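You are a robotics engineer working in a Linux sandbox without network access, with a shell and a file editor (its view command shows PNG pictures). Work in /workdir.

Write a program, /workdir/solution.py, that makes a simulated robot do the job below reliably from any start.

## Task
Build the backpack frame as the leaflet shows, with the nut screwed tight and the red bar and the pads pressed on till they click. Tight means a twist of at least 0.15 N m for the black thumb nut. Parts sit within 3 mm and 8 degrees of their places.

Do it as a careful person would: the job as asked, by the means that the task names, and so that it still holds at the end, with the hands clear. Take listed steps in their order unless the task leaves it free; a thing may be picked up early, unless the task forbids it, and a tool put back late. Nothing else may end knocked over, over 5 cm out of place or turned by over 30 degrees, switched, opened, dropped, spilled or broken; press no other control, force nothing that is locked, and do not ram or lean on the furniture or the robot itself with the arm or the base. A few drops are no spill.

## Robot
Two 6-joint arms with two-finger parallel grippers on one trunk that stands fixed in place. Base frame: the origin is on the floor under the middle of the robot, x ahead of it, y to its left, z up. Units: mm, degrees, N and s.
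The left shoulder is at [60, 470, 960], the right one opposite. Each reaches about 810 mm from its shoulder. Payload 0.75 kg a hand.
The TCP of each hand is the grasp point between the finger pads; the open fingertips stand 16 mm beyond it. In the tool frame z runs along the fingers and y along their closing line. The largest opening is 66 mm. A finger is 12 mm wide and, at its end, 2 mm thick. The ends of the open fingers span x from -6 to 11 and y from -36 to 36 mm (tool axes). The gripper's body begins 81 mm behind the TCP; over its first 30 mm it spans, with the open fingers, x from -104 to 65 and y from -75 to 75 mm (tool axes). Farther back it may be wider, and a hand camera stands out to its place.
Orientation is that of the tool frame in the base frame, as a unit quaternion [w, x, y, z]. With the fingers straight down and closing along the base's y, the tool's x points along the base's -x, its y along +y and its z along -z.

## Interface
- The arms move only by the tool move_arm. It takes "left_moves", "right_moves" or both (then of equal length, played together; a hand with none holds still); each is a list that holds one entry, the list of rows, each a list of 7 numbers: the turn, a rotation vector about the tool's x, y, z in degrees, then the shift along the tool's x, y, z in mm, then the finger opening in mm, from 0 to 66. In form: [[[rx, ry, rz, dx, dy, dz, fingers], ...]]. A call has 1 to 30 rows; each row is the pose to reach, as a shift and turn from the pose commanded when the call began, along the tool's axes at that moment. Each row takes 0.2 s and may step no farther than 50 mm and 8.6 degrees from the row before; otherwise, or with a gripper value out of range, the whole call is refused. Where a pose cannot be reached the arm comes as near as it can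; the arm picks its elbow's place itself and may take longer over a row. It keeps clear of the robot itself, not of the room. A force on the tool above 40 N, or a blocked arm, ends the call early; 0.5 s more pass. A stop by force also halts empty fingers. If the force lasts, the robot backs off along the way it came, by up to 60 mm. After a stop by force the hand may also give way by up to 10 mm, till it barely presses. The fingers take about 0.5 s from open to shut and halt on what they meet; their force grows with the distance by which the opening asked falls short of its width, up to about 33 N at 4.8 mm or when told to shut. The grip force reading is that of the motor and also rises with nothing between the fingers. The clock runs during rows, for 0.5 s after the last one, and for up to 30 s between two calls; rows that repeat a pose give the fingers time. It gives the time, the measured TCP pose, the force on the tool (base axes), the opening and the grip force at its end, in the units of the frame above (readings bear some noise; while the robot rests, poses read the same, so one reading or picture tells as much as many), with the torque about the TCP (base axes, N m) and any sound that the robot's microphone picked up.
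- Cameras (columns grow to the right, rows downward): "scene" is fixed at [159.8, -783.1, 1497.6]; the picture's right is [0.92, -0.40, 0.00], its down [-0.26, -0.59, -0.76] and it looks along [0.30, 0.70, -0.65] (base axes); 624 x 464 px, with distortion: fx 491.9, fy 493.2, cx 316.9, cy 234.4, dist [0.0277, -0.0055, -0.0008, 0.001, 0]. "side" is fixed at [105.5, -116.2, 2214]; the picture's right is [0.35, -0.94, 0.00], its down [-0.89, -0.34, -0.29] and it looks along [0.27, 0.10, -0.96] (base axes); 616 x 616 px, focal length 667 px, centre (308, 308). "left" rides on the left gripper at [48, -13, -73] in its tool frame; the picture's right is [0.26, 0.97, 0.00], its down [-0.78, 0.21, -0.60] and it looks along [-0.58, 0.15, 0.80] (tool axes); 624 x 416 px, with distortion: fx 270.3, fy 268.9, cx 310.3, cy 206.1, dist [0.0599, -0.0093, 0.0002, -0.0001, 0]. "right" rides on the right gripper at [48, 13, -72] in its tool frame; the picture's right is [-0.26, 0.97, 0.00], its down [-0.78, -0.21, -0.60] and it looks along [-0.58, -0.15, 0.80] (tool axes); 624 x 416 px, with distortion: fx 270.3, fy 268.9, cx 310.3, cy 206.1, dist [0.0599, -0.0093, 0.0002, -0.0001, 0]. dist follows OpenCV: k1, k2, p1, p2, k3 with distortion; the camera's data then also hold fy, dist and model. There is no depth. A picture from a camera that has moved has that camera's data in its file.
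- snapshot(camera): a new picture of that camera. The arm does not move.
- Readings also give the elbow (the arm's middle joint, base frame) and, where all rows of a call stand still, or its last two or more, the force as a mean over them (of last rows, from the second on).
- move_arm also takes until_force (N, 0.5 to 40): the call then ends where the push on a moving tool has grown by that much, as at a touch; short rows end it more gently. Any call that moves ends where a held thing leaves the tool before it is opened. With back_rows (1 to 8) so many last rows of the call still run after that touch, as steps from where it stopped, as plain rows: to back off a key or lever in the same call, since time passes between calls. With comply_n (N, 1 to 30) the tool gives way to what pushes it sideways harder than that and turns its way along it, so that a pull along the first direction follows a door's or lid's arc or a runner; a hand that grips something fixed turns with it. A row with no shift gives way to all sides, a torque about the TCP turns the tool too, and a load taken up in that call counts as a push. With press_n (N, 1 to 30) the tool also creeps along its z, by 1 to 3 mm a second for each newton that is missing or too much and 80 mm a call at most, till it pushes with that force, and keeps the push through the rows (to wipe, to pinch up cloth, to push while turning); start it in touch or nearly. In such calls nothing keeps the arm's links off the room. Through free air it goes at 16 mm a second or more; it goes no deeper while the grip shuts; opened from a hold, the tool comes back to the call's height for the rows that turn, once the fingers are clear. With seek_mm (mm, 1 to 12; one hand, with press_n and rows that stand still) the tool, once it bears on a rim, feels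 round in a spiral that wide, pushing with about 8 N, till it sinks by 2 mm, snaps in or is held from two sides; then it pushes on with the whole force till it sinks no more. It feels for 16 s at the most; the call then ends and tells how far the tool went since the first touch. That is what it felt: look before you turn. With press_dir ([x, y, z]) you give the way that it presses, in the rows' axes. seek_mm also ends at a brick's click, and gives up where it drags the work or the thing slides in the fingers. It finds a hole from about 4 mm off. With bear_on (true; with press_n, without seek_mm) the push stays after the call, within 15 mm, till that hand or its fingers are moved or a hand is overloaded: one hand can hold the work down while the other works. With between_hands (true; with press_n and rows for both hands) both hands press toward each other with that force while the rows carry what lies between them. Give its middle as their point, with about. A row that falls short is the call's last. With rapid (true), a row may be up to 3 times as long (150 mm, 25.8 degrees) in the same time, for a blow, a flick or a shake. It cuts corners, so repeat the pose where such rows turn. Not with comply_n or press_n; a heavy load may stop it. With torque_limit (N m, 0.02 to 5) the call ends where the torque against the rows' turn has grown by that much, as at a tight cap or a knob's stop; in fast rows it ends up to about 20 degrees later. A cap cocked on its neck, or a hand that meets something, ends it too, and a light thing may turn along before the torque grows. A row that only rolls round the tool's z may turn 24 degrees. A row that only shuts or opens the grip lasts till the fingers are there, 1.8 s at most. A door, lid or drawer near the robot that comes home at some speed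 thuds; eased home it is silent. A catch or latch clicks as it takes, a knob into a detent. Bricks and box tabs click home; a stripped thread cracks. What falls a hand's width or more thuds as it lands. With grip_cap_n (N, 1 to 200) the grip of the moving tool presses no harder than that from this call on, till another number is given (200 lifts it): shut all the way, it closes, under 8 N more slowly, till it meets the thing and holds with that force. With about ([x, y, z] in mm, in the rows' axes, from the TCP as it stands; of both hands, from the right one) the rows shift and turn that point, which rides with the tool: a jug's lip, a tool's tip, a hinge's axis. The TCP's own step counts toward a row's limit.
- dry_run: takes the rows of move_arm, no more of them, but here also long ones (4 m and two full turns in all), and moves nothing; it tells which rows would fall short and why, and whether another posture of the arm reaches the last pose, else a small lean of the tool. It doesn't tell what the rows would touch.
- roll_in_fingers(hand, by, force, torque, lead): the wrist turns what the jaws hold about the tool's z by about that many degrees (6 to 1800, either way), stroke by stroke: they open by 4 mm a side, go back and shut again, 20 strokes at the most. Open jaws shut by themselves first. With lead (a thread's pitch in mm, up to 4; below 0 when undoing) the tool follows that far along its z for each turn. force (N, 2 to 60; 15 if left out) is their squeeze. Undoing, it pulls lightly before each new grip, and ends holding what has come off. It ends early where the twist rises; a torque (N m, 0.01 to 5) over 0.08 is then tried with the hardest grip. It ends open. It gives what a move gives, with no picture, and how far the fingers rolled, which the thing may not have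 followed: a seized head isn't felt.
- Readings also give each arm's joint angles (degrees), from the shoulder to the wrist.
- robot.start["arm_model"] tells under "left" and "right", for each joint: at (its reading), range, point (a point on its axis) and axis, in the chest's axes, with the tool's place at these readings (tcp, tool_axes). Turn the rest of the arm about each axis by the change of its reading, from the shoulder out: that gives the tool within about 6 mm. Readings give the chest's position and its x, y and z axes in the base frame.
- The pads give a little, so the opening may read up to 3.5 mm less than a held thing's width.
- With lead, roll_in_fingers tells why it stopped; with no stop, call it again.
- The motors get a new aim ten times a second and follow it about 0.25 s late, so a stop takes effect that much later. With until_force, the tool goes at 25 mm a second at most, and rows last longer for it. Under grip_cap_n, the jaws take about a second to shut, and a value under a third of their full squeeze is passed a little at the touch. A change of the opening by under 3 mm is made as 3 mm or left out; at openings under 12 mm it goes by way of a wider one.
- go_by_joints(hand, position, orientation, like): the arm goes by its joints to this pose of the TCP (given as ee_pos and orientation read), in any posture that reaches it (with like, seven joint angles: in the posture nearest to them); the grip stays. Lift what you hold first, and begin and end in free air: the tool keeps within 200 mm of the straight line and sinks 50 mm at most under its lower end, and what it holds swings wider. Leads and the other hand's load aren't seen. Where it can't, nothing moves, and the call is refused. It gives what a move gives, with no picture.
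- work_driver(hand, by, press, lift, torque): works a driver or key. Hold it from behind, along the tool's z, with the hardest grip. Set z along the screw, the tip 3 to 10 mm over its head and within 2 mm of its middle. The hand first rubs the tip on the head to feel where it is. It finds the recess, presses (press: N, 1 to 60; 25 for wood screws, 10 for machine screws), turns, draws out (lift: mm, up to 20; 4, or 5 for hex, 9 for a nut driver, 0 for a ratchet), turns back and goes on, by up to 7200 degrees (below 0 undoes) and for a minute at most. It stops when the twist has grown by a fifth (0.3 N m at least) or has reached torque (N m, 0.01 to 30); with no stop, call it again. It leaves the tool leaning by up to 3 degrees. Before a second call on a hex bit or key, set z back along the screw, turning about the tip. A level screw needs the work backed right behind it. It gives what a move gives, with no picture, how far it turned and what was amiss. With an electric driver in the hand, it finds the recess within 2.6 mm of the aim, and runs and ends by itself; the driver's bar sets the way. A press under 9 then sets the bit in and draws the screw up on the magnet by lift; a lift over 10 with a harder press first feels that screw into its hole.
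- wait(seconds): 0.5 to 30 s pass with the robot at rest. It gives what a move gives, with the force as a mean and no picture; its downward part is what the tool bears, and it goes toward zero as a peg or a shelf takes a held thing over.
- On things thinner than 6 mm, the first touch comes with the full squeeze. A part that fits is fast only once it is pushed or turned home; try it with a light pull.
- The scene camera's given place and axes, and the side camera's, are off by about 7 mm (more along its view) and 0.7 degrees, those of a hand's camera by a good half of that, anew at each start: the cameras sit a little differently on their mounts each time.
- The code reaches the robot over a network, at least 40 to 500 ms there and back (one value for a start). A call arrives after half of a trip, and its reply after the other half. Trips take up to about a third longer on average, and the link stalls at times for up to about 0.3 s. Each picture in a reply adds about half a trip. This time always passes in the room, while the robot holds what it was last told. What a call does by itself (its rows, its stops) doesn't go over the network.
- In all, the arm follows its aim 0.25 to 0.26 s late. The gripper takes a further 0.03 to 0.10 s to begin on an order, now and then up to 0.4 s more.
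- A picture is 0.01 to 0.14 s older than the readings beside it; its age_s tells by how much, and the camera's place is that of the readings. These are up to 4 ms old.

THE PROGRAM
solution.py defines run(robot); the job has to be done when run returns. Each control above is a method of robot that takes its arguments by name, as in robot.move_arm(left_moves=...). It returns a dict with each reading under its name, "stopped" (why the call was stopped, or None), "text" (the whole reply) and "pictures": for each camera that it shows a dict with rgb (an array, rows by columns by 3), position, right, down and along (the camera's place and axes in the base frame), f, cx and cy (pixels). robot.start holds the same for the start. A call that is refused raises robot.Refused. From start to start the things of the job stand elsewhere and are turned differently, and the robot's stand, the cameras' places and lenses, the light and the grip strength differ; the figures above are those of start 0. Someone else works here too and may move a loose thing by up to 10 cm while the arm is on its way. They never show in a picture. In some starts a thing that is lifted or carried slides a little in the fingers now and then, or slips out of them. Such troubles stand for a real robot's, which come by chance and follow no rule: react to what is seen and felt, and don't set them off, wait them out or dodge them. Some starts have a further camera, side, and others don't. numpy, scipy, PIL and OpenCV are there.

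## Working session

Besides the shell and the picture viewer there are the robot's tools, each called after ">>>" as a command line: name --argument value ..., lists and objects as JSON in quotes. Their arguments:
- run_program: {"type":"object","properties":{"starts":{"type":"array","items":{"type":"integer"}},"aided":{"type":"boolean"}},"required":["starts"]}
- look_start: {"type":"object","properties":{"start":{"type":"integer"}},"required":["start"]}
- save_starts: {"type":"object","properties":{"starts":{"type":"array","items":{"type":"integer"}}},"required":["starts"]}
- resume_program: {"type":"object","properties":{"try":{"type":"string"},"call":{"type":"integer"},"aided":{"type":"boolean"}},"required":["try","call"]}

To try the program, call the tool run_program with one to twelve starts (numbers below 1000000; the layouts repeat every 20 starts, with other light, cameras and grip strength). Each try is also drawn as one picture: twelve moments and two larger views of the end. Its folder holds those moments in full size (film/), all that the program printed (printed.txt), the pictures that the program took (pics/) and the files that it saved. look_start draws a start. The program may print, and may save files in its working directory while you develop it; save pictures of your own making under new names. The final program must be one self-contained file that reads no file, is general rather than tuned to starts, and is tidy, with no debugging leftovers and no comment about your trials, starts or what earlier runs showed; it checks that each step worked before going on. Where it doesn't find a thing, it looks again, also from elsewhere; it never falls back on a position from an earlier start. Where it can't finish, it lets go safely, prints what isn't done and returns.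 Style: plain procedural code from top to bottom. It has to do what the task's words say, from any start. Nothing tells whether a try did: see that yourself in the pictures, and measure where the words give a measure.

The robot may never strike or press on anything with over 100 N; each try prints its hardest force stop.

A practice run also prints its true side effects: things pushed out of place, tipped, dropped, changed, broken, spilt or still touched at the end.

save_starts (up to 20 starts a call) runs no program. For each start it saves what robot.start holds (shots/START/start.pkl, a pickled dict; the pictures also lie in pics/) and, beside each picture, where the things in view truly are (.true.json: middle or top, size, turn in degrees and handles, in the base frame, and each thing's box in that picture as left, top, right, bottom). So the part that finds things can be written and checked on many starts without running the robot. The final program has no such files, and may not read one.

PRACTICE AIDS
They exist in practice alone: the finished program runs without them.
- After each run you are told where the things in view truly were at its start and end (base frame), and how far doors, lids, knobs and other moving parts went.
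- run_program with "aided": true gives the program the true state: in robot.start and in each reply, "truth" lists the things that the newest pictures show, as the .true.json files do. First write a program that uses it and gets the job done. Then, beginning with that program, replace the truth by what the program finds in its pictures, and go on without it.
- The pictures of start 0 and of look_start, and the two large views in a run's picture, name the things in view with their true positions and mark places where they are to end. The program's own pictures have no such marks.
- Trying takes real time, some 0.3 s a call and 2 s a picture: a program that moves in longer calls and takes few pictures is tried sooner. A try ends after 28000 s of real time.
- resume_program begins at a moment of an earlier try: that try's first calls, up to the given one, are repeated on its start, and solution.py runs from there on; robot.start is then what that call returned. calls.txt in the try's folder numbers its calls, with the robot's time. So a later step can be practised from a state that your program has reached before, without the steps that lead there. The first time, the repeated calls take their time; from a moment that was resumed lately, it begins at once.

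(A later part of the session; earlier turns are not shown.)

```bash
cd /workdir && cat src/10_geometry.py src/20_arms.py
```

```text
"""Builds the backpack frame: two stays, the red bar, the hip plate, the nut and three pads.

The hand cameras find every part by fitting its outline.  The frame sheet doubles as the
target on which both arms are calibrated, and it is slid to wherever the arm at work reaches it.
Units are mm, degrees and N; poses are 4 x 4 matrices.
"""
import cv2
import numpy as np
from scipy.sparse import coo_matrix, csgraph
from scipy.spatial import ConvexHull
from scipy.spatial.transform import Rotation

UP = np.array([0.0, 0.0, 1.0])
FINGERS_DOWN = np.diag([-1.0, 1.0, -1.0])
HANDS = ("left", "right")


class Trouble(Exception):
    """The job cannot be finished."""


class Mishap(Exception):
    """A step went wrong and is worth another try."""


class Awkward(Mishap):
    """A part has to be laid down and taken anew."""


# ---------------------------------------------------------------- poses

def turn(v):
    return cv2.Rodrigues(np.radians(np.asarray(v, float)))[0]


def turn_of(R):
    return Rotation.from_matrix(R).as_rotvec(degrees=True)


def pose(p=(0, 0, 0), R=None):
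    T = np.eye(4)
    T[:3, 3] = p
    if R is not None:
        T[:3, :3] = R
    return T


def flat(x, y, z, yaw):
    return pose((x, y, z), turn((0, 0, yaw)))


def inv(T):
    return pose(-T[:3, :3].T @ T[:3, 3], T[:3, :3].T)


def apply(T, P):
    return np.asarray(P, float) @ T[:3, :3].T + T[:3, 3]


def twist(x):
    return pose(x[:3], turn(x[3:]))


def untwist(T):
    return np.r_[T[:3, 3], turn_of(T[:3, :3])]


def raised(T, height):
    return pose(height * UP) @ T


def wrap(angle, period=360):
    return (angle + period / 2) % period - period / 2


def heading(v):
    return np.degrees(np.arctan2(v[1], v[0]))


def yaw_of(T):
    return heading(T[:3, 0])


def tilt_of(T):
    return np.degrees(np.arccos(np.clip(T[2, 2], -1, 1)))


def levelled(T):
    return flat(*T[:3, 3], yaw_of(T))


def hand_pose(p, yaw, lean=0.0, toward=None):
    """Fingers down at p, the camera looking toward yaw, the fingers swung out by lean."""
    a = np.radians(yaw if toward is None else toward)
    return pose(p, turn(lean * np.array([np.sin(a), -np.cos(a), 0])) @ turn((0, 0, yaw)) @ FINGERS_DOWN)


def lean_and_yaw(T):
    """A hand's orientation as a level rotation vector after a turn about the vertical."""
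    axis = np.cross(-UP, T[:3, 2])
    size = np.linalg.norm(axis)
    lean = axis / max(size, 1e-9) * np.degrees(np.arctan2(size, -T[2, 2]))
    return lean, heading((turn(-lean) @ T[:3, :3] @ FINGERS_DOWN)[:, 0])


# ---------------------------------------------------------------- the arms' model

UPPER_ARM, FOREARM, HAND_LENGTH = 305.9, 300.0, 200.0
SHOULDER_END = 80.3      # the upper arm's farthest swing from the vertical
JOINT_GIVE = np.array([0.145, 0.145, 0.14, 0.6, 0.6, 0.6])     # degrees per N m
ARM = {}                 # per hand: what was commanded, what is read, the camera's mount, the load
WORLD = {}               # the calibration and where the things are

# The calibration vector holds, for each arm, the joints' offsets and sag, the shift and tilt of
# its foot and the error of its camera's mount; then the sheet's x, y, z and yaw.
ARM_SPREAD = np.r_[1.5, 1, 1, 2.5, 2, 2.5, 0, .05, .12, .5, .5, 0, 4, 3, 2, .3, .4, 0, .3, .3, .3, .25, .25, .2]
SHEET_AT = slice(48, 52)


def arm_slice(hand):
    return slice(0, 24) if hand == "left" else slice(24, 48)


def links(hand, q):
    """Points and axes of the six joints, and the tool's pose, for the joint angles q."""
    shoulder = ARM[hand]["shoulder"]
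    waist = turn((0, 0, q[0]))
    elbow = shoulder + UPPER_ARM * (waist @ turn((0, q[1], 0)))[:, 2]
    forearm = waist @ turn((0, q[1] + q[2], 0))
    wrist = elbow + FOREARM * forearm[:, 2]
    rolled = forearm @ turn((0, 0, q[3]))
    R = rolled @ turn((0, q[4], 0)) @ turn((0, 0, q[5]))
    points = np.array([shoulder, shoulder, elbow, wrist, wrist, wrist])
    axes = np.array([UP, waist[:, 1], waist[:, 1], forearm[:, 2], rolled[:, 1], R[:, 2]])
    return points, axes, pose(wrist + HAND_LENGTH * R[:, 2], R)


def forward(hand, q):
    return links(hand, q)[2]


def joints(hand, T):
    """Joint angles for a tool pose; out of reach, those of the stretched arm."""
    w = T[:3, 3] - HAND_LENGTH * T[:3, 2] - ARM[hand]["shoulder"]
    c = np.clip((w @ w - UPPER_ARM ** 2 - FOREARM ** 2) / (2 * UPPER_ARM * FOREARM), -1, 1)
    bend = np.degrees(np.arccos(c))
    swing = heading((w[2], np.hypot(w[0], w[1]))) - heading((UPPER_ARM + FOREARM * c, FOREARM * np.sqrt(1 - c * c)))
    M = (turn((0, 0, heading(w))) @ turn((0, swing + bend, 0))).T @ T[:3, :3]
    return np.array([heading(w), swing, bend, heading(M[:, 2]), np.degrees(np.arccos(np.clip(M[2, 2], -1, 1))),
                     heading((-M[2, 0], M[2, 1]))])


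def weight_torques(hand, q):
    points, axes, T = links(hand, q)
    masses = (((points[1] + points[2]) / 2, 0.8), ((points[2] + points[3]) / 2, 0.8), (apply(T, (-5, 0, -130)), 0.9))
    moments = np.array([[(c[1] * m, -c[0] * m, m) for c, m in masses[first:]] + [(0, 0, 0)] * first
                        for first in (0, 0, 1, 2, 2, 2)]).sum(1)
    about = moments[:, :2] - moments[:, 2:] * np.c_[points[:, 1], -points[:, 0]]
    return -0.00981 * (about * axes[:, :2]).sum(1)


def true_pose(hand, q, calibration=None):
    """Where the tool truly is when its joints read q."""
    c = (WORLD["x"] if calibration is None else calibration)[arm_slice(hand)]
    foot = pose(ARM[hand]["shoulder"])
    return foot @ twist(c[12:18]) @ inv(foot) @ forward(hand, q + c[:6] + c[6:12] * weight_torques(hand, q))


def joints_for(hand, T):
    """What the joints read when the tool truly is at T."""
    c = WORLD["x"][arm_slice(hand)]
    foot = pose(ARM[hand]["shoulder"])
    q = joints(hand, foot @ inv(twist(c[12:18])) @ inv(foot) @ T) - c[:6]
    q -= c[6:12] * weight_torques(hand, q)
    q[5] = wrap(q[5])
    return q


def mount(hand, calibration=None):
    c = (WORLD["x"] if calibration is None else calibration)[arm_slice(hand)]
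    return twist(c[18:]) @ ARM[hand]["mount"]


def tool(hand):
    return true_pose(hand, ARM[hand]["read"])


def sheet_pose(calibration=None):
    return flat(*(WORLD["x"] if calibration is None else calibration)[SHEET_AT])


def slack(hand, T):
    """Degrees that the tightest joint has to spare at T; below zero the pose is not to be used."""
    q = joints_for(hand, T)
    return min(SHOULDER_END - 2 - q[1], (q[2] - 14) / 2, (150 - q[2]) / 2, (q[4] - 15) / 2, (120 - q[4]) / 2,
               (168 - abs(q[5])) / 2, (110 - abs(q[3])) / 2)


# ---------------------------------------------------------------- moving

def quaternion_pose(p, q):
    return pose(p, Rotation.from_quat([q[1], q[2], q[3], q[0]]).as_matrix())


def note(reply):
    """Keeps a reply's readings."""
    for hand in HANDS:
        arm = ARM[hand]
        arm["read"] = joints(hand, quaternion_pose(reply[hand + "_ee_pos"], reply[hand + "_orientation"]))
        arm["width"] = reply[hand + "_gripper_width"]
        arm["torque"] = np.array(reply[hand + "_wrist_torque"])
    WORLD["heard"] += str(reply.get("heard") or "")


def trail(hand, q, way):
    """How far joints that came from the direction way (+1 or -1) rest from their command."""
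    load = weight_torques(hand, q)
    sag = np.array([0, 0.14, 0.13, 0.6, 0, 0]) * load
    return sag - way * np.array([0.14, 0.03 + 0.1 * abs(load[1]), 0.42, 0.18, 0.25, 0.2])


def send(robot, hand, commands, opening=None, rest=1):
    """Runs the arm through joint commands."""
    arm = ARM[hand]
    if opening is not None:
        arm["opening"] = float(opening)
    commands = [within_limits(q) for q in list(commands) + [commands[-1]] * rest]
    for first in range(0, len(commands), 30):
        part = commands[first:first + 30]
        start = inv(forward(hand, arm["command"]))
        steps = [untwist(start @ forward(hand, q)) for q in part]
        rows = [[*map(float, s[3:]), *map(float, s[:3]), arm["opening"]] for s in steps]
        reply = robot.move_arm(**{hand + "_moves": [rows]})
        note(reply)
        arm.update(command=part[-1], lost=bool(reply["stopped"]) or "out of reach" in reply["text"])
        if arm["holds"] and arm["width"] < arm["holds"]["gripped"] - 4:
            raise Mishap(f"the {arm['holds']['name']} slipped out of the fingers")
        if arm["lost"]:
            raise Mishap(f"the {hand} arm stopped short")


def anchor(robot, hand):
    """After a stop, gives the arm an absolute command where it stands, so that its command is known again."""
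    arm = ARM[hand]
    if not arm["lost"]:
        return
    q = within_limits(arm["read"] - trail(hand, arm["read"], np.zeros(6)))
    T = forward(hand, q)
    x, y, z, w = Rotation.from_matrix(T[:3, :3]).as_quat()
    try:
        note(robot.go_by_joints(hand=hand, position=T[:3, 3].tolist(), orientation=[w, x, y, z]))
    except robot.Refused:
        q = arm["read"]
    arm.update(command=q, way=np.zeros(6), lost=False)


def within_limits(q):
    return np.clip(q, (-170, -80, 7, -170, 3, -173), (170, SHOULDER_END, 165, 170, 124, 173))


def path(hand, goal, step):
    """Poses on the way to the true pose goal: the wrist goes straight, the yaw the way the joint allows."""
    start, q0, q1 = tool(hand), ARM[hand]["read"], joints_for(hand, goal)
    (lean0, yaw0), (lean1, yaw1) = lean_and_yaw(start), lean_and_yaw(goal)
    expected = (q1[0] - q0[0]) - (q1[5] - q0[5])
    spin = expected + wrap(yaw1 - yaw0 - expected)
    wrist0, wrist1 = (T[:3, 3] - HAND_LENGTH * T[:3, 2] for T in (start, goal))
    span = max(np.linalg.norm(goal[:3, 3] - start[:3, 3]), np.linalg.norm(wrist1 - wrist0))
    count = int(max(span / step, (abs(spin) + np.linalg.norm(lean1 - lean0)) / min(6, step / 2))) + 1
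    out = []
    for t in np.arange(1, count + 1) / count:
        R = turn(lean0 + t * (lean1 - lean0)) @ turn((0, 0, yaw0 + t * spin)) @ FINGERS_DOWN
        p = wrist0 + t * (wrist1 - wrist0) + HAND_LENGTH * R[:, 2]
        p[2] = start[2, 3] + t * (goal[2, 3] - start[2, 3])
        out.append(pose(p, R))
    return out


def follow(robot, hand, poses, opening=None):
    """Leads the tool through these true poses, with each joint's sag and friction allowed for."""
    arm = ARM[hand]
    begin, way = arm["read"], arm["way"]
    extra = (begin - arm["command"] - trail(hand, begin, way)) * np.abs(way)
    extreme, commands = begin, []
    for q in (joints_for(hand, T) for T in poses):
        going = np.abs(q - extreme) > 0.06
        way = np.where(going, np.sign(q - extreme), way)
        extreme = np.where(going, q, extreme)
        kept = np.clip(extra, -0.8, 0.8) * np.clip(1.2 - np.abs(q - begin) / 12, 0, 1) * (way == arm["way"])
        commands.append(q - trail(hand, q, way) - kept)
    arm["way"] = way
    send(robot, hand, commands, opening)


def move(robot, hand, goal, step=25.0, opening=None):
    anchor(robot, hand)
    follow(robot, hand, path(hand, goal, step), opening)


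def miss_of(hand, goal, point=(0, 0, 0), onward=-UP):
    """How far a point of the tool is from where it should be, across and along onward, and the turn in degrees."""
    now = tool(hand)
    d = apply(now, point) - apply(goal, point)
    return np.linalg.norm(np.cross(d, onward)), d @ onward, np.linalg.norm(turn_of(now[:3, :3] @ goal[:3, :3].T))


def settle(robot, hand, goal, side=0.8, point=(0, 0, 0), onward=-UP, opening=None):
    """Runs up to a near goal again and again, every joint from the side it will go on from, till it is met."""
    arm = ARM[hand]
    anchor(robot, hand)
    q, back = joints_for(hand, goal), joints_for(hand, pose(-7 * onward) @ goal)
    if np.abs(back - arm["read"]).max() > 4:
        move(robot, hand, pose(-7 * onward) @ goal, 8, opening)
    way = np.where(q >= back, 1.0, -1.0)
    back -= way * np.array([0.2, 0.2, 0.3, 0.4, 0.4, 0.4])
    behind = trail(hand, q, way)
    for stroke in range(14):
        send(robot, hand, [back - trail(hand, q, -way)] * 2 + list(np.linspace(back, q, 4) - behind), opening)
        arm["way"] = way
        across, along, angle = miss_of(hand, goal, point, onward)
        if across < side + 0.08 * stroke and abs(along) < 1.2 + 0.25 * stroke and angle < 0.8 + 0.05 * stroke:
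            return
        behind += (arm["read"] - q) * (0.8 if stroke == 0 else 0.35)


def go_on(robot, hand, start, goal, step=3.0):
    """Carries a settled command on from start to goal; as no joint turns back, the tool keeps its line."""
    change = joints_for(hand, goal) - joints_for(hand, start)
    count = int(np.linalg.norm((goal - start)[:3, 3]) / step) + 1
    send(robot, hand, ARM[hand]["command"] + np.outer(np.arange(1, count + 1) / count, change))


def bearing_down(hand, force):
    """What to add to the joint commands so that the soft arm presses straight down with this force."""
    points, axes, T = links(hand, ARM[hand]["read"])
    return JOINT_GIVE * (np.cross(axes, T[:3, 3] - points) @ (-force * UP)) / 1000


def set_fingers(robot, hand, opening):
    anchor(robot, hand)
    send(robot, hand, [ARM[hand]["command"]], opening)
    return ARM[hand]["width"]
```

```bash
cd /workdir && cat src/30_shapes.py src/40_vision.py src/45_maps.py
```

```text
# ---------------------------------------------------------------- shapes

def ring(a, b, r, z, at=(0, 0)):
    """Corners of a rounded a x b rectangle at height z."""
    arc = np.radians(np.linspace(0, 90, 7)) if r > 0 else np.zeros(1)
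    corners = [np.c_[sx * (a / 2 - r) + r * np.cos(arc + k * np.pi / 2), sy * (b / 2 - r) + r * np.sin(arc + k * np.pi / 2)]
               for k, (sx, sy) in enumerate(((1, 1), (-1, 1), (-1, -1), (1, -1)))]
    return np.c_[np.vstack(corners) + at, np.full(4 * len(arc), z)]


def disc(d, z, at=(0, 0), n=24):
    w = np.arange(n) * 2 * np.pi / n
    return np.c_[at[0] + d / 2 * np.cos(w), at[1] + d / 2 * np.sin(w), np.full(n, z)]


def solid(look, *rings, unseen=None):
    """A convex piece; look names the contrast at its outline, unseen picks edges that show none."""
    V = np.vstack(rings)
    hull = ConvexHull(V)
    faces = hull.equations[:, :3]
    pairs = [(np.delete(tri, k), faces[[i, j]]) for i, (tri, beside) in enumerate(zip(hull.simplices, hull.neighbors))
             for k, j in enumerate(beside) if j > i and faces[i] @ faces[j] < 0.99999]
    ends, normals = np.array([p[0] for p in pairs]), np.array([p[1] for p in pairs])
    keep = ~unseen(V[ends]) if unseen else np.ones(len(ends), bool)
    return dict(look=look, V=V, ends=ends[keep], normals=normals[keep], planes=np.unique(hull.equations.round(5), axis=0))


def box(look, a, b, low, high, at=(0, 0), r=0, unseen=None):
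    return solid(look, ring(a, b, r, low, at), ring(a, b, r, high, at), unseen=unseen)


def mark(look, V):
    """A flat figure on a top face."""
    V = np.asarray(V, float)
    ends = np.c_[np.arange(len(V)), np.roll(np.arange(len(V)), -1)]
    ends = ends[np.linalg.norm(V[ends[:, 1]] - V[ends[:, 0]], axis=1) > 1e-6]
    out = np.cross(V[ends[:, 1]] - V[ends[:, 0]], UP)
    return dict(look=look, V=V, ends=ends, out=out / np.linalg.norm(out, axis=1, keepdims=True))


def sheet_shape():
    """Origin in the middle of the top face, x toward the pegs."""
    def sill(E):
        return (np.abs(E[:, :, 2]).max(1) < 0.01) & (np.abs(E[:, 0, 0] - E[:, 1, 0]) < 0.01)

    shape = [mark("light", ring(300, 180, 22, 0)), box("dark", 7.6, 29.9, 0, 6.9, (-18, 0)),
             solid("dark", disc(32, 0, (-82, 0)), disc(32, 13.1, (-82, 0))),
             solid(None, disc(17, 13, (-82, 0), 8), disc(9, 28, (-82, 0), 8))]
    for s in (-1, 1):
        peg = (122, 28 * s)
        shape += [box("dark", 28.9, 19.3, 0, 15, (-126.6, 62 * s), unseen=sill),
                  box("dark", 21.8, 19.3, 0, 15, (11, 62 * s), unseen=sill), box("dark", 29.9, 7.6, 0, 6.9, (62, 27 * s)),
                  solid("dark", disc(6.9, 0, peg, 12), disc(6.9, 9.6, peg, 12), disc(4.8, 11, peg, 12))]
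    return shape


def finger(opening, side, back):
    """Corners of one finger from its tip to the tool's z = back."""
    tip = np.array([[-1.67, 0, 15.7], [8.28, 0, 15.7], [8.28, 1.78, 15.7], [-1.67, 1.78, 15.7]])
    far = np.array([[-14.21, 3.42, -20], [15.52, 3.42, -20], [15.52, 17.19, -20], [-14.21, 17.19, -20]])
    return (np.vstack([tip, tip + (15.7 - back) / 35.7 * (far - tip)]) + (0, opening / 2, 0)) * (1, side, 1)


def knuckle(opening, side):
    a = np.radians(np.arange(-30, 121, 15))
    x, z = np.r_[13.5 + 15 * np.cos(a), 22.5, -15, -15], np.r_[-52.5 + 15 * np.sin(a), -75, -75, -52.5]
    return np.vstack([np.c_[x, np.full(len(x), side * (opening / 2 + y)), z] for y in (14, 26)])


def stay_shape(cut=-np.inf):
    """The whole rod, or its tip from x = cut on."""
    rings = [disc(d, max(x, cut), (0, 5), 16)[:, [2, 0, 1]] for d, x in ((6.8, -125), (9.55, -121.8), (9.55, 121.8), (6.8, 125))]
    return [solid("copper", *rings, unseen=lambda E: E[:, :, 0].max(1) <= cut)]


def bar_shape():
    """The arrow points along -y."""
    top = np.vstack([ring(155.8, 33.9, 0, 16)[:2], ring(155.8, 33.9, 4.5, 16)[14:]])
    return [mark("red", top), mark("white", [(0, -10.6, 16), (15.9, 9.9, 16), (-15.9, 9.9, 16)]), box(None, 154, 32, 0, 15.9)]


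def plate_shape():
    slots = [mark("hole", ring(6.25, 26, 0, 5, (x, 0))) for x in (-66, 66)]
    return [box("teal", 169.3, 47.5, 0, 5, r=18), mark("hole", ring(15.3, 15.3, 0, 5))] + slots


def nut_shape():
    return [solid("black", disc(25.1, 0.3), disc(25.1, 10.7), disc(23, 11.7)), mark("dark", disc(8.5, 11.7, n=12))]


def pad(a, b, height, r, edge):
    """What all pads share, with the shape and the top face for these measures."""
    levels = ((1.9, 0), (0, 2.8), (0, height - edge), (0.3 * edge, height - 0.3 * edge), (edge, height))
    return dict(shape=[solid("foam", *[ring(a - 2 * inset, b - 2 * inset, r - inset, z) for inset, z in levels])],
                top=mark("darker", ring(a - 0.3 * edge, b - 0.3 * edge, r - 0.15 * edge, height - edge / 2)),
                corner=10, colour="dark", hand="left", lies=747)


# Each kind of part has its origin in the middle of its underside and x along its length.
# lies: the usual height of the underside; tips: how far above the underside the fingertips take it.
KINDS = {
    "stay": dict(shape=stay_shape(), size=(250, 10, 10), corner=0, colour="copper", count=2, hand="right", lies=756, tips=1.5),
    "bar": dict(shape=bar_shape(), size=(156, 34, 16), corner=2, colour="red", count=1, hand="left", lies=747, tips=5),
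    "plate": dict(shape=plate_shape(), size=(170, 48, 5), corner=18, colour="teal", count=1, hand="left", lies=755, tips=-3),
    "lumbar pad": dict(pad(73.8, 46.0, 21.6, 10.0, 3.4), size=(74, 46, 22), count=1, tips=6),
    "shoulder pad": dict(pad(65.3, 31.3, 17.4, 9.5, 2.3), size=(66, 32, 18), count=2, tips=5),
    "nut": dict(shape=nut_shape(), size=(25, 25, 12), corner=12.5, colour="dark", count=1, hand="left", lies=746, tips=3.5),
}
# The turn of a round part about its own axis cannot be seen.
UNSEEN_TURN = {"stay": 3, "nut": 5}
SHEET = dict(shape=sheet_shape(), size=(300, 180, 3), corner=22, colour="sheet", lies=740)


# ---------------------------------------------------------------- fitting outlines in pictures

# Mixes of red, green and blue that are higher inside a piece than around it.
CONTRAST = dict(dark=[(-.33, -.33, -.33)], darker=[(-.6, -.6, -.6)], light=[(1, 0, 0)], white=[(0, 1, 0)], red=[(1, -1.3, 0)],
                teal=[(-1.1, 0, 1)], hole=[(1, -.5, -.5), (0, -.5, -.5)], copper=[(1, 0, -1.4)],
                foam=[(0, -.6, .3), (1.6, -2.4, .8), (-1.1, 0, 1.1)], black=[(0, -1, 0), (1, -1, 0), (-.7, 0, .7)])
CONTRAST["near foam"] = CONTRAST["foam"] + [(-.6, -.6, -.6), (.6, .6, .6)]     # close up, the fuzzy rim may be the lighter side


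def project(view, P):
    x, y = P[..., 0] / P[..., 2], P[..., 1] / P[..., 2]
    k1, k2, p1, p2, k3 = view["dist"]
    r = np.minimum(x * x + y * y, 3.0)
    g = 1 + r * (k1 + r * (k2 + r * k3))
    return np.stack([view["f"] * (x * g + 2 * p1 * x * y + p2 * (r + 2 * x * x)) + view["cx"],
                     view["fy"] * (y * g + p1 * (r + 2 * y * y) + 2 * p2 * x * y) + view["cy"]], -1)


def in_sight(view, C):
    """Pixels of the camera-frame points C, and which of them are in the picture and clear of the fingers."""
    uv = project(view, np.maximum(C, (-np.inf, -np.inf, 1)))
    height, width = view["hidden"].shape
    u, v = np.clip(uv[..., 0] + 0.5, 0, width - 1).astype(int), np.clip(uv[..., 1] + 0.5, 0, height - 1).astype(int)
    return uv, (C[..., 2] > 20) & ~view["hidden"][v, u], (v, u)


def hidden_by_fingers(view, camera_on_tool, opening):
    mask = np.zeros(view["rgb"].shape[:2], np.uint8)
    t = np.linspace(0, 1, 12)[:, None, None, None]
    for V in [finger(opening, s, -72) for s in (-1, 1)] + [knuckle(opening, s) for s in (-1, 1)]:
        C = apply(inv(camera_on_tool), (V[:, None] * t + V[None] * (1 - t)).reshape(-1, 3))
        cv2.fillConvexPoly(mask, cv2.convexHull(project(view, C[C[:, 2] > 3]).round().astype(np.int32)), 1)
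    return cv2.dilate(mask, cv2.getStructuringElement(cv2.MORPH_ELLIPSE, (9, 9))) > 0


def view_of(picture, gains=(1, 1, 1)):
    view = dict(picture, dist=np.array(picture.get("dist", np.zeros(5)), float), fy=picture.get("fy", picture["f"]))
    axes = np.array([picture["right"], picture["down"], picture["along"]]).T
    view["told"] = pose(picture["position"], Rotation.from_matrix(axes).as_matrix())
    colour = picture["rgb"].astype(np.float32) * np.float32(gains)
    view["colour"] = colour / np.float32(np.percentile(colour[::4, ::4].mean(2), 90))
    view["hidden"] = np.pad(np.zeros(np.subtract(colour.shape[:2], 8), bool), 4, constant_values=True)
    return view


def entry(piece, eye, P):
    """Where the rays from eye to P (at 1) enter a convex piece; inf where they miss it."""
    a = piece["planes"][:, :3] @ eye + piece["planes"][:, 3]
    b = (P - eye) @ piece["planes"][:, :3].T
    t = -a / np.where(b == 0, 1e-12, b)
    first, last = np.where(b < 0, t, 0).max(1), np.where(b >= 0, t, np.inf).min(1)
    return np.where(first < last, first, np.inf)


def outline(view, shape, T, others=(), gap=5.0):
    """Samples of the visible outline of a shape at T; others are (shape, pose) that may hide it. Camera frame."""
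    eye, rows = inv(T)[:3, 3], [np.zeros((0, 11))]
    for k, piece in enumerate(shape):
        E = piece["V"][piece["ends"]]
        if "planes" in piece:
            facing = ((eye - E[:, 0])[:, None] * piece["normals"]).sum(2)
            edges, out = np.flatnonzero(facing[:, 0] * facing[:, 1] < 0), piece["normals"].sum(1)
        else:
            edges, out = np.flatnonzero(eye[2] > E[:, 0, 2]), piece["out"]
        if piece["look"] is None or not len(edges):
            continue
        E, C = E[edges], apply(T, E[edges])
        z = np.maximum(C[..., 2], 25)
        length = np.minimum(np.linalg.norm(C[:, 0, :2] / z[:, :1] - C[:, 1, :2] / z[:, 1:], axis=1) * view["f"], 900)
        n = np.maximum(np.round(length / gap), 1).astype(int)
        i = np.repeat(np.arange(len(E)), n)
        t = (np.arange(len(i)) - (np.cumsum(n) - n)[i] + 0.5) / n[i]
        t = t * z[i, 0] / (t * z[i, 0] + (1 - t) * z[i, 1])
        d = E[i, 1] - E[i, 0]
        rows.append(np.c_[E[i, 0] + t[:, None] * d, d, out[edges][i], np.minimum(length / n / gap, 1)[i], np.full(len(i), k)])
    S = np.vstack(rows)
    S = S[in_sight(view, apply(T, S[:, :3]))[1]]
    P, d, owner = S[:, :3], S[:, 3:6] / np.linalg.norm(S[:, 3:6], axis=1, keepdims=True), S[:, 10].astype(int)
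    C, looks = apply(T, P), np.array([str(piece["look"]) for piece in shape])[owner]
    aside = np.cross(d, P - eye)
    aside *= np.sign((aside * S[:, 6:9]).sum(1, keepdims=True)) / (np.linalg.norm(aside, axis=1, keepdims=True) + 1e-9)
    aside *= C[:, 2:] * 2.5 / view["f"]
    clear = np.ones(len(S), bool)
    for k, piece in enumerate(shape):
        if "planes" in piece:
            t = entry(piece, eye, P + aside)
            clear &= (owner == k) | ~((t < 0.98) | np.isfinite(t) & (looks == piece["look"]))
    for other, where in others:
        X = inv(where) @ T
        for piece in other:
            if "planes" in piece:
                t = entry(piece, apply(X, eye), apply(X, np.vstack([P + aside, P - aside]))).reshape(2, -1).min(0)
                clear &= ~((t < 1) | np.isfinite(t) & (looks == piece["look"]))
    uv = project(view, C)
    normal = (project(view, apply(T, P + 0.1 * d)) - uv)[:, ::-1] * (1, -1)
    normal /= np.linalg.norm(normal, axis=1, keepdims=True) + 1e-12
    normal *= np.sign((normal * (project(view, apply(T, P + aside)) - uv)).sum(1, keepdims=True))
    return dict(P=P[clear], uv=uv[clear], normal=normal[clear], weight=S[clear, 9], look=looks[clear])


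def slopes(view, o, reach):
    """The fall of contrast along each sample's normal, in half pixels up to reach either way."""
    s = np.arange(-reach - 2, reach + 2.01, 0.5)
    along = o["normal"][:, ::-1] * (-1, 1)
    uv = o["uv"][:, None] + s[:, None] * o["normal"][:, None]
    colour = sum(cv2.remap(view["colour"], np.float32(uv + k * along[:, None]), None, cv2.INTER_LINEAR,
                           borderMode=cv2.BORDER_REPLICATE) for k in (-1, 0, 1))
    fall = (colour[:, :-4] + colour[:, 1:-3] - colour[:, 3:-1] - colour[:, 4:]) / 6
    g = np.zeros(fall.shape[:2], np.float32)
    for look in set(o["look"]):
        g[o["look"] == look] = (fall[o["look"] == look] @ np.transpose(CONTRAST[look])).max(2)
    return s[2:-2], g


def find_edges(view, o, reach):
    """Each sample's distance to the nearest good edge, in pixels, and how clear that edge is."""
    s, g = slopes(view, o, reach)
    peak = np.zeros_like(g)
    peak[:, 1:-1] = np.where((g[:, 1:-1] >= g[:, :-2]) & (g[:, 1:-1] > g[:, 2:]), g[:, 1:-1], 0)
    k = np.clip(np.argmax(np.sqrt(np.maximum(peak, 0)) * np.exp(-0.5 * (s / reach) ** 2), 1), 1, len(s) - 2)
    i = np.arange(len(k))
    a, b, c = g[i, k - 1], g[i, k], g[i, k + 1]
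    return s[k] + 0.25 * np.clip((a - c) / np.minimum(a - 2 * b + c, -1e-9), -1, 1), np.clip((peak[i, k] - 0.02) / 0.06, 0, 1)


def jacobian(view, o, T, x):
    """Pixels along the normals per unit of the twist x, for a shape at T @ twist(x)."""
    base = project(view, apply(T @ twist(x), o["P"]))
    return np.array([((project(view, apply(T @ twist(x + d), o["P"])) - base) * o["normal"]).sum(1)
                     for d in 0.01 * np.eye(6)]).T / 0.01


def rough_twists(view, shape, T, spread, others, keep):
    """The most promising twists, found by trying many against blurred edges."""
    o = outline(view, shape, T, others, gap=7)
    if len(o["P"]) < 8:
        return []
    J, root, rng = jacobian(view, o, T, np.zeros(6)), np.linalg.cholesky(spread), np.random.default_rng(0)
    J = J @ root
    s, g = slopes(view, o, int(np.clip(2.5 * np.linalg.norm(J, axis=1).max(), 6, 70)))
    X = rng.normal(size=(1500, 6))
    for blur, scatter in ((5, 0.35), (3, 0.15), (2, 0.07), (1, 0)):
        soft = cv2.GaussianBlur(cv2.dilate(np.clip(g, 0, 0.2), np.ones((1, 2 * blur + 1))), (0, 1), blur * 1.5)
        k = np.clip(np.round((X @ J.T - s[0]) * 2).astype(int), 0, len(s) - 1)
        best = X[np.argsort(0.001 * (X ** 2).sum(1) - soft[np.arange(len(g)), k] @ o["weight"] / o["weight"].sum())[:25]]
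        X = np.repeat(best, 60, 0) + rng.normal(size=X.shape) * scatter * rng.random((len(X), 1))
    return list(best[:keep] @ root.T)


def refine(view, shape, T, spread, others, x):
    prior = np.linalg.inv(spread)
    for reach in (8, 5, 3, 2, 2):
        o = outline(view, shape, T @ twist(x), others)
        if len(o["P"]) < 8:
            return None
        (off, clear), J, step = find_edges(view, o, reach), jacobian(view, o, T, x), np.zeros(6)
        for scale in (reach, reach / 2, reach / 3, reach / 3):
            w = clear * o["weight"] / (1 + ((off - J @ step) / scale) ** 2) ** 2 / (reach / 2) ** 2
            information = J.T @ (w[:, None] * J) + prior
            step = np.linalg.solve(information, J.T @ (w * off) - prior @ x)
        x = x + step
    met = (np.abs(off - J @ step) < 1.0) * clear * o["weight"]
    return dict(T=T @ twist(x), x=x, met=met.sum(), share=met.sum() / o["weight"].sum(), surprise=x @ prior @ x,
                spread=np.linalg.inv(information))


def fit(view, shape, T, spread, others=(), tries=3, guesses=()):
    """The shape's pose in the camera frame near T, given the covariance spread of its twist; None if out of sight."""
    starts = [np.zeros(6), *guesses, *rough_twists(view, shape, T, spread, others, tries)]
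    found = [f for f in (refine(view, shape, T, spread, others, x) for x in starts) if f]
    return max(found, key=lambda f: f["met"] * f["share"] - 0.3 * f["surprise"], default=None)


def spread_of(*deviations):
    return np.diag(np.square(deviations, dtype=float))


def carried(spread, T):
    """The covariance of a twist in one frame, seen as a twist of the frame T within it."""
    A = np.array([untwist(inv(T) @ twist(d) @ T) for d in 0.001 * np.eye(6)]).T / 0.001
    return A @ spread @ A.T


# ---------------------------------------------------------------- the table seen from above

CELL, MAP_CORNER, MAP_SIZE = 2.0, np.array([200.0, -760.0]), (350, 760)
MAP_XY = np.stack(np.meshgrid(*map(np.arange, MAP_SIZE), indexing="ij"), -1) * CELL + MAP_CORNER
TABLE, BOARD = 740.0, 8.0    # the height of the mat, and the thickness of the boards on it
MAT_HUE = (-0.37, -0.18)     # log(red / green) and log(blue / green) where the sheet is grey


def hues(colour):
    light = np.log(cv2.GaussianBlur(colour, (0, 0), 0.8) + 0.01)
    return light[..., 0] - light[..., 1], light[..., 2] - light[..., 1]


def white_balance(view, fingers):
    """The gains that give the mat its usual hue; the grey fingers tell roughly what it looks like in this camera."""
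    hue, light = np.dstack(hues(view["colour"])), view["colour"].mean(2)
    expected = np.median(hue[smoothed(fingers, cv2.MORPH_ERODE, 15) & (light < 0.45)], 0) + (-0.4, -0.15)
    mat = (np.abs(hue - expected) < (0.2, 0.2)).all(2) & (light > 0.25)
    a, b = MAT_HUE - (np.median(hue[mat], 0) if mat.sum() > 2000 else expected)
    return np.exp([a, 0, b])


def classes(view):
    """For each colour, a picture that is 1 where it shows."""
    if "classes" not in view:
        a, b = hues(view["colour"])
        mat = (a > -0.6) & (a < -0.16) & (b > -0.35) & (b < -0.04)
        wood = (a > 0.08) & (a < 0.34) & (b > -0.46) & (b < -0.15)
        light = view["colour"].mean(2)
        ground = light[(mat | wood) & ~view["hidden"]]
        light = light / (np.percentile(ground, 65) if len(ground) > 3000 else 0.6)
        grey = np.hypot(a - 0.01, b - 0.02) < 0.15
        copper = cv2.morphologyEx(np.uint8((a > 0.1) & (a < 0.75) & (b < -0.5)), cv2.MORPH_CLOSE, np.ones((7, 7)))
        dark = grey & (light < 1.4) | (light < 0.33) & (np.abs(a) < 0.5) & ~mat
        view["classes"] = dict(mat=mat, wood=wood & (light > 0.5), ground=mat | wood, sheet=grey & (light > 1.05), copper=copper,
                               red=(a > 0.3) & (b > -0.08) | (a > 0.6) & (b > -0.25),
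                               teal=(a < -0.25) & (b > 0.15 * a), dark=dark, darker=dark & (light < 0.95))
    return view["classes"]


def from_above(view, colour, z):
    """The maps of where a view shows the level z, and of where it shows that colour there."""
    T = np.float32(inv(camera(view)) @ pose((0, 0, z)))
    _, seen, pixels = in_sight(view, np.float32(MAP_XY) @ T[:3, :2].T + T[:3, 3])
    return np.uint8([seen, seen & classes(view)[colour][pixels]])


def agreed(views, colour, levels, share, unseen):
    """The map of where more than that share of the views show a colour; unseen stands where none shows anything."""
    seen, shown = sum(from_above(view, colour, z) for view in views for z in levels)
    return np.where(seen > 0, shown > share * seen, unseen)


def footprint(kind, T, grow=0.0):
    a, b, _ = kind["size"]
    return apply(T, ring(a + 2 * grow, b + 2 * grow, max(kind["corner"] + grow, 0), 0))[:, :2]


def painted(outlines):
    """A map that is set inside the convex outlines."""
    image = np.zeros(MAP_SIZE, np.uint8)
    for points in outlines:
        cells = np.round((np.asarray(points)[:, :2] - MAP_CORNER) / CELL)[:, ::-1].astype(np.int32)
        cv2.fillConvexPoly(image, cv2.convexHull(cells), 1)
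    return image > 0


def at_cells(image, xy):
    cells = np.clip(np.round((xy - MAP_CORNER) / CELL).astype(int), 0, np.subtract(MAP_SIZE, 1))
    return image[cells[..., 0], cells[..., 1]]


def likely_places(views, kind, taken, count):
    """Flat poses at which a kind's footprint best matches its colour, away from the outlines taken."""
    a, b, height = kind["size"]
    levels = [kind["lies"] + height * share for share in ((0.3, 0.7) if height > 10 else (0.8,))]
    sheet, shown = painted([] if kind is SHEET else [footprint(SHEET, sheet_pose())]), agreed(views, kind["colour"], levels, 0.7, 0.3)
    if kind["colour"] == "dark":
        shown = np.where(sheet, agreed(views, "darker", levels, 0.7, 0.3), shown)
    shown = np.float32(np.where(painted(taken), 0, shown))
    bare = np.maximum(agreed(views, "ground", levels, 0.3, 0.5), sheet)
    crowded = np.float32(np.maximum(shown, 0.7 - 0.7 * bare))
    reach = int(np.hypot(a, b) / 2 / CELL) + 8
    x, y = np.mgrid[-reach:reach + 1, -reach:reach + 1] * CELL
    best, best_yaw = np.full(MAP_SIZE, -1.0), np.zeros(MAP_SIZE)
    for yaw in np.arange(0, 180, 180 if a == b else np.clip(np.degrees(0.5 * b / a), 2, 8)):
        c, s, r = np.cos(np.radians(yaw)), np.sin(np.radians(yaw)), kind["corner"]
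        out = np.hypot(np.maximum(np.abs(c * x + s * y) - a / 2 + r, 0), np.maximum(np.abs(c * y - s * x) - b / 2 + r, 0)) - r
        inside, around = out <= 0, (out > 3) & (out < 11)
        score = cv2.filter2D(shown, -1, np.float32(inside / inside.sum())) - cv2.filter2D(crowded, -1, np.float32(around / around.sum()))
        best, best_yaw = np.maximum(score, best), np.where(score > best, yaw, best_yaw)
    best[np.linalg.norm(MAP_XY - ARM[views[0]["hand"]]["shoulder"][:2], axis=2) > 800] = -1
    places = []
    while len(places) < count and best.max() > 0.3:
        cell = np.unravel_index(best.argmax(), MAP_SIZE)
        places.append(flat(*MAP_XY[cell], kind["lies"], best_yaw[cell]))
        best[painted([footprint(kind, places[-1], min(8, 0.3 * b))])] = -1
    return places


def smoothed(image, operation, size):
    return cv2.morphologyEx(np.uint8(image), operation, cv2.getStructuringElement(cv2.MORPH_ELLIPSE, (size, size))) > 0


def patches(image, least):
    """The points of each connected patch of at least that area."""
    count, labels = cv2.connectedComponents(np.uint8(image))
    return [MAP_XY[labels == k] for k in range(1, count) if (labels == k).sum() * CELL ** 2 >= least]


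def room_in(image):
    """For each cell, how far it is to the nearest set one."""
    return CELL * cv2.distanceTransform(np.uint8(~image), cv2.DIST_L2, 5)


def map_table(views):
    """Maps the mat, the boards on it, and whatever else a sliding sheet would hit."""
    green = agreed(views, "mat", [TABLE], 0.3, 0.5)
    mat = painted([np.vstack(patches(smoothed(green == 1, cv2.MORPH_OPEN, 7), 4000))])
    wood = smoothed(agreed(views, "wood", [TABLE + BOARD], 0.5, 0), cv2.MORPH_OPEN, 5) & (room_in(~mat) > 16)
    boards = painted([cv2.boxPoints(cv2.minAreaRect(np.float32(points))) for points in patches(smoothed(wood, cv2.MORPH_CLOSE, 31), 8000)])
    movable = painted([footprint(SHEET, sheet_pose(), 12)] + [footprint(part, part["pose"], 14) for part in WORLD["parts"]])
    behind = MAP_XY[..., 0] > sheet_pose()[0, 3]
    other = smoothed(np.where(behind, green < 1, (green == 0) & (room_in(~mat) > 8)) & ~movable, cv2.MORPH_OPEN, 9)
    WORLD.update({"mat": mat, "by boards": room_in(boards) < 6, "fixed": boards | other,
                  "room aloft": room_in(other & mat & (room_in(boards) > 25))})
```

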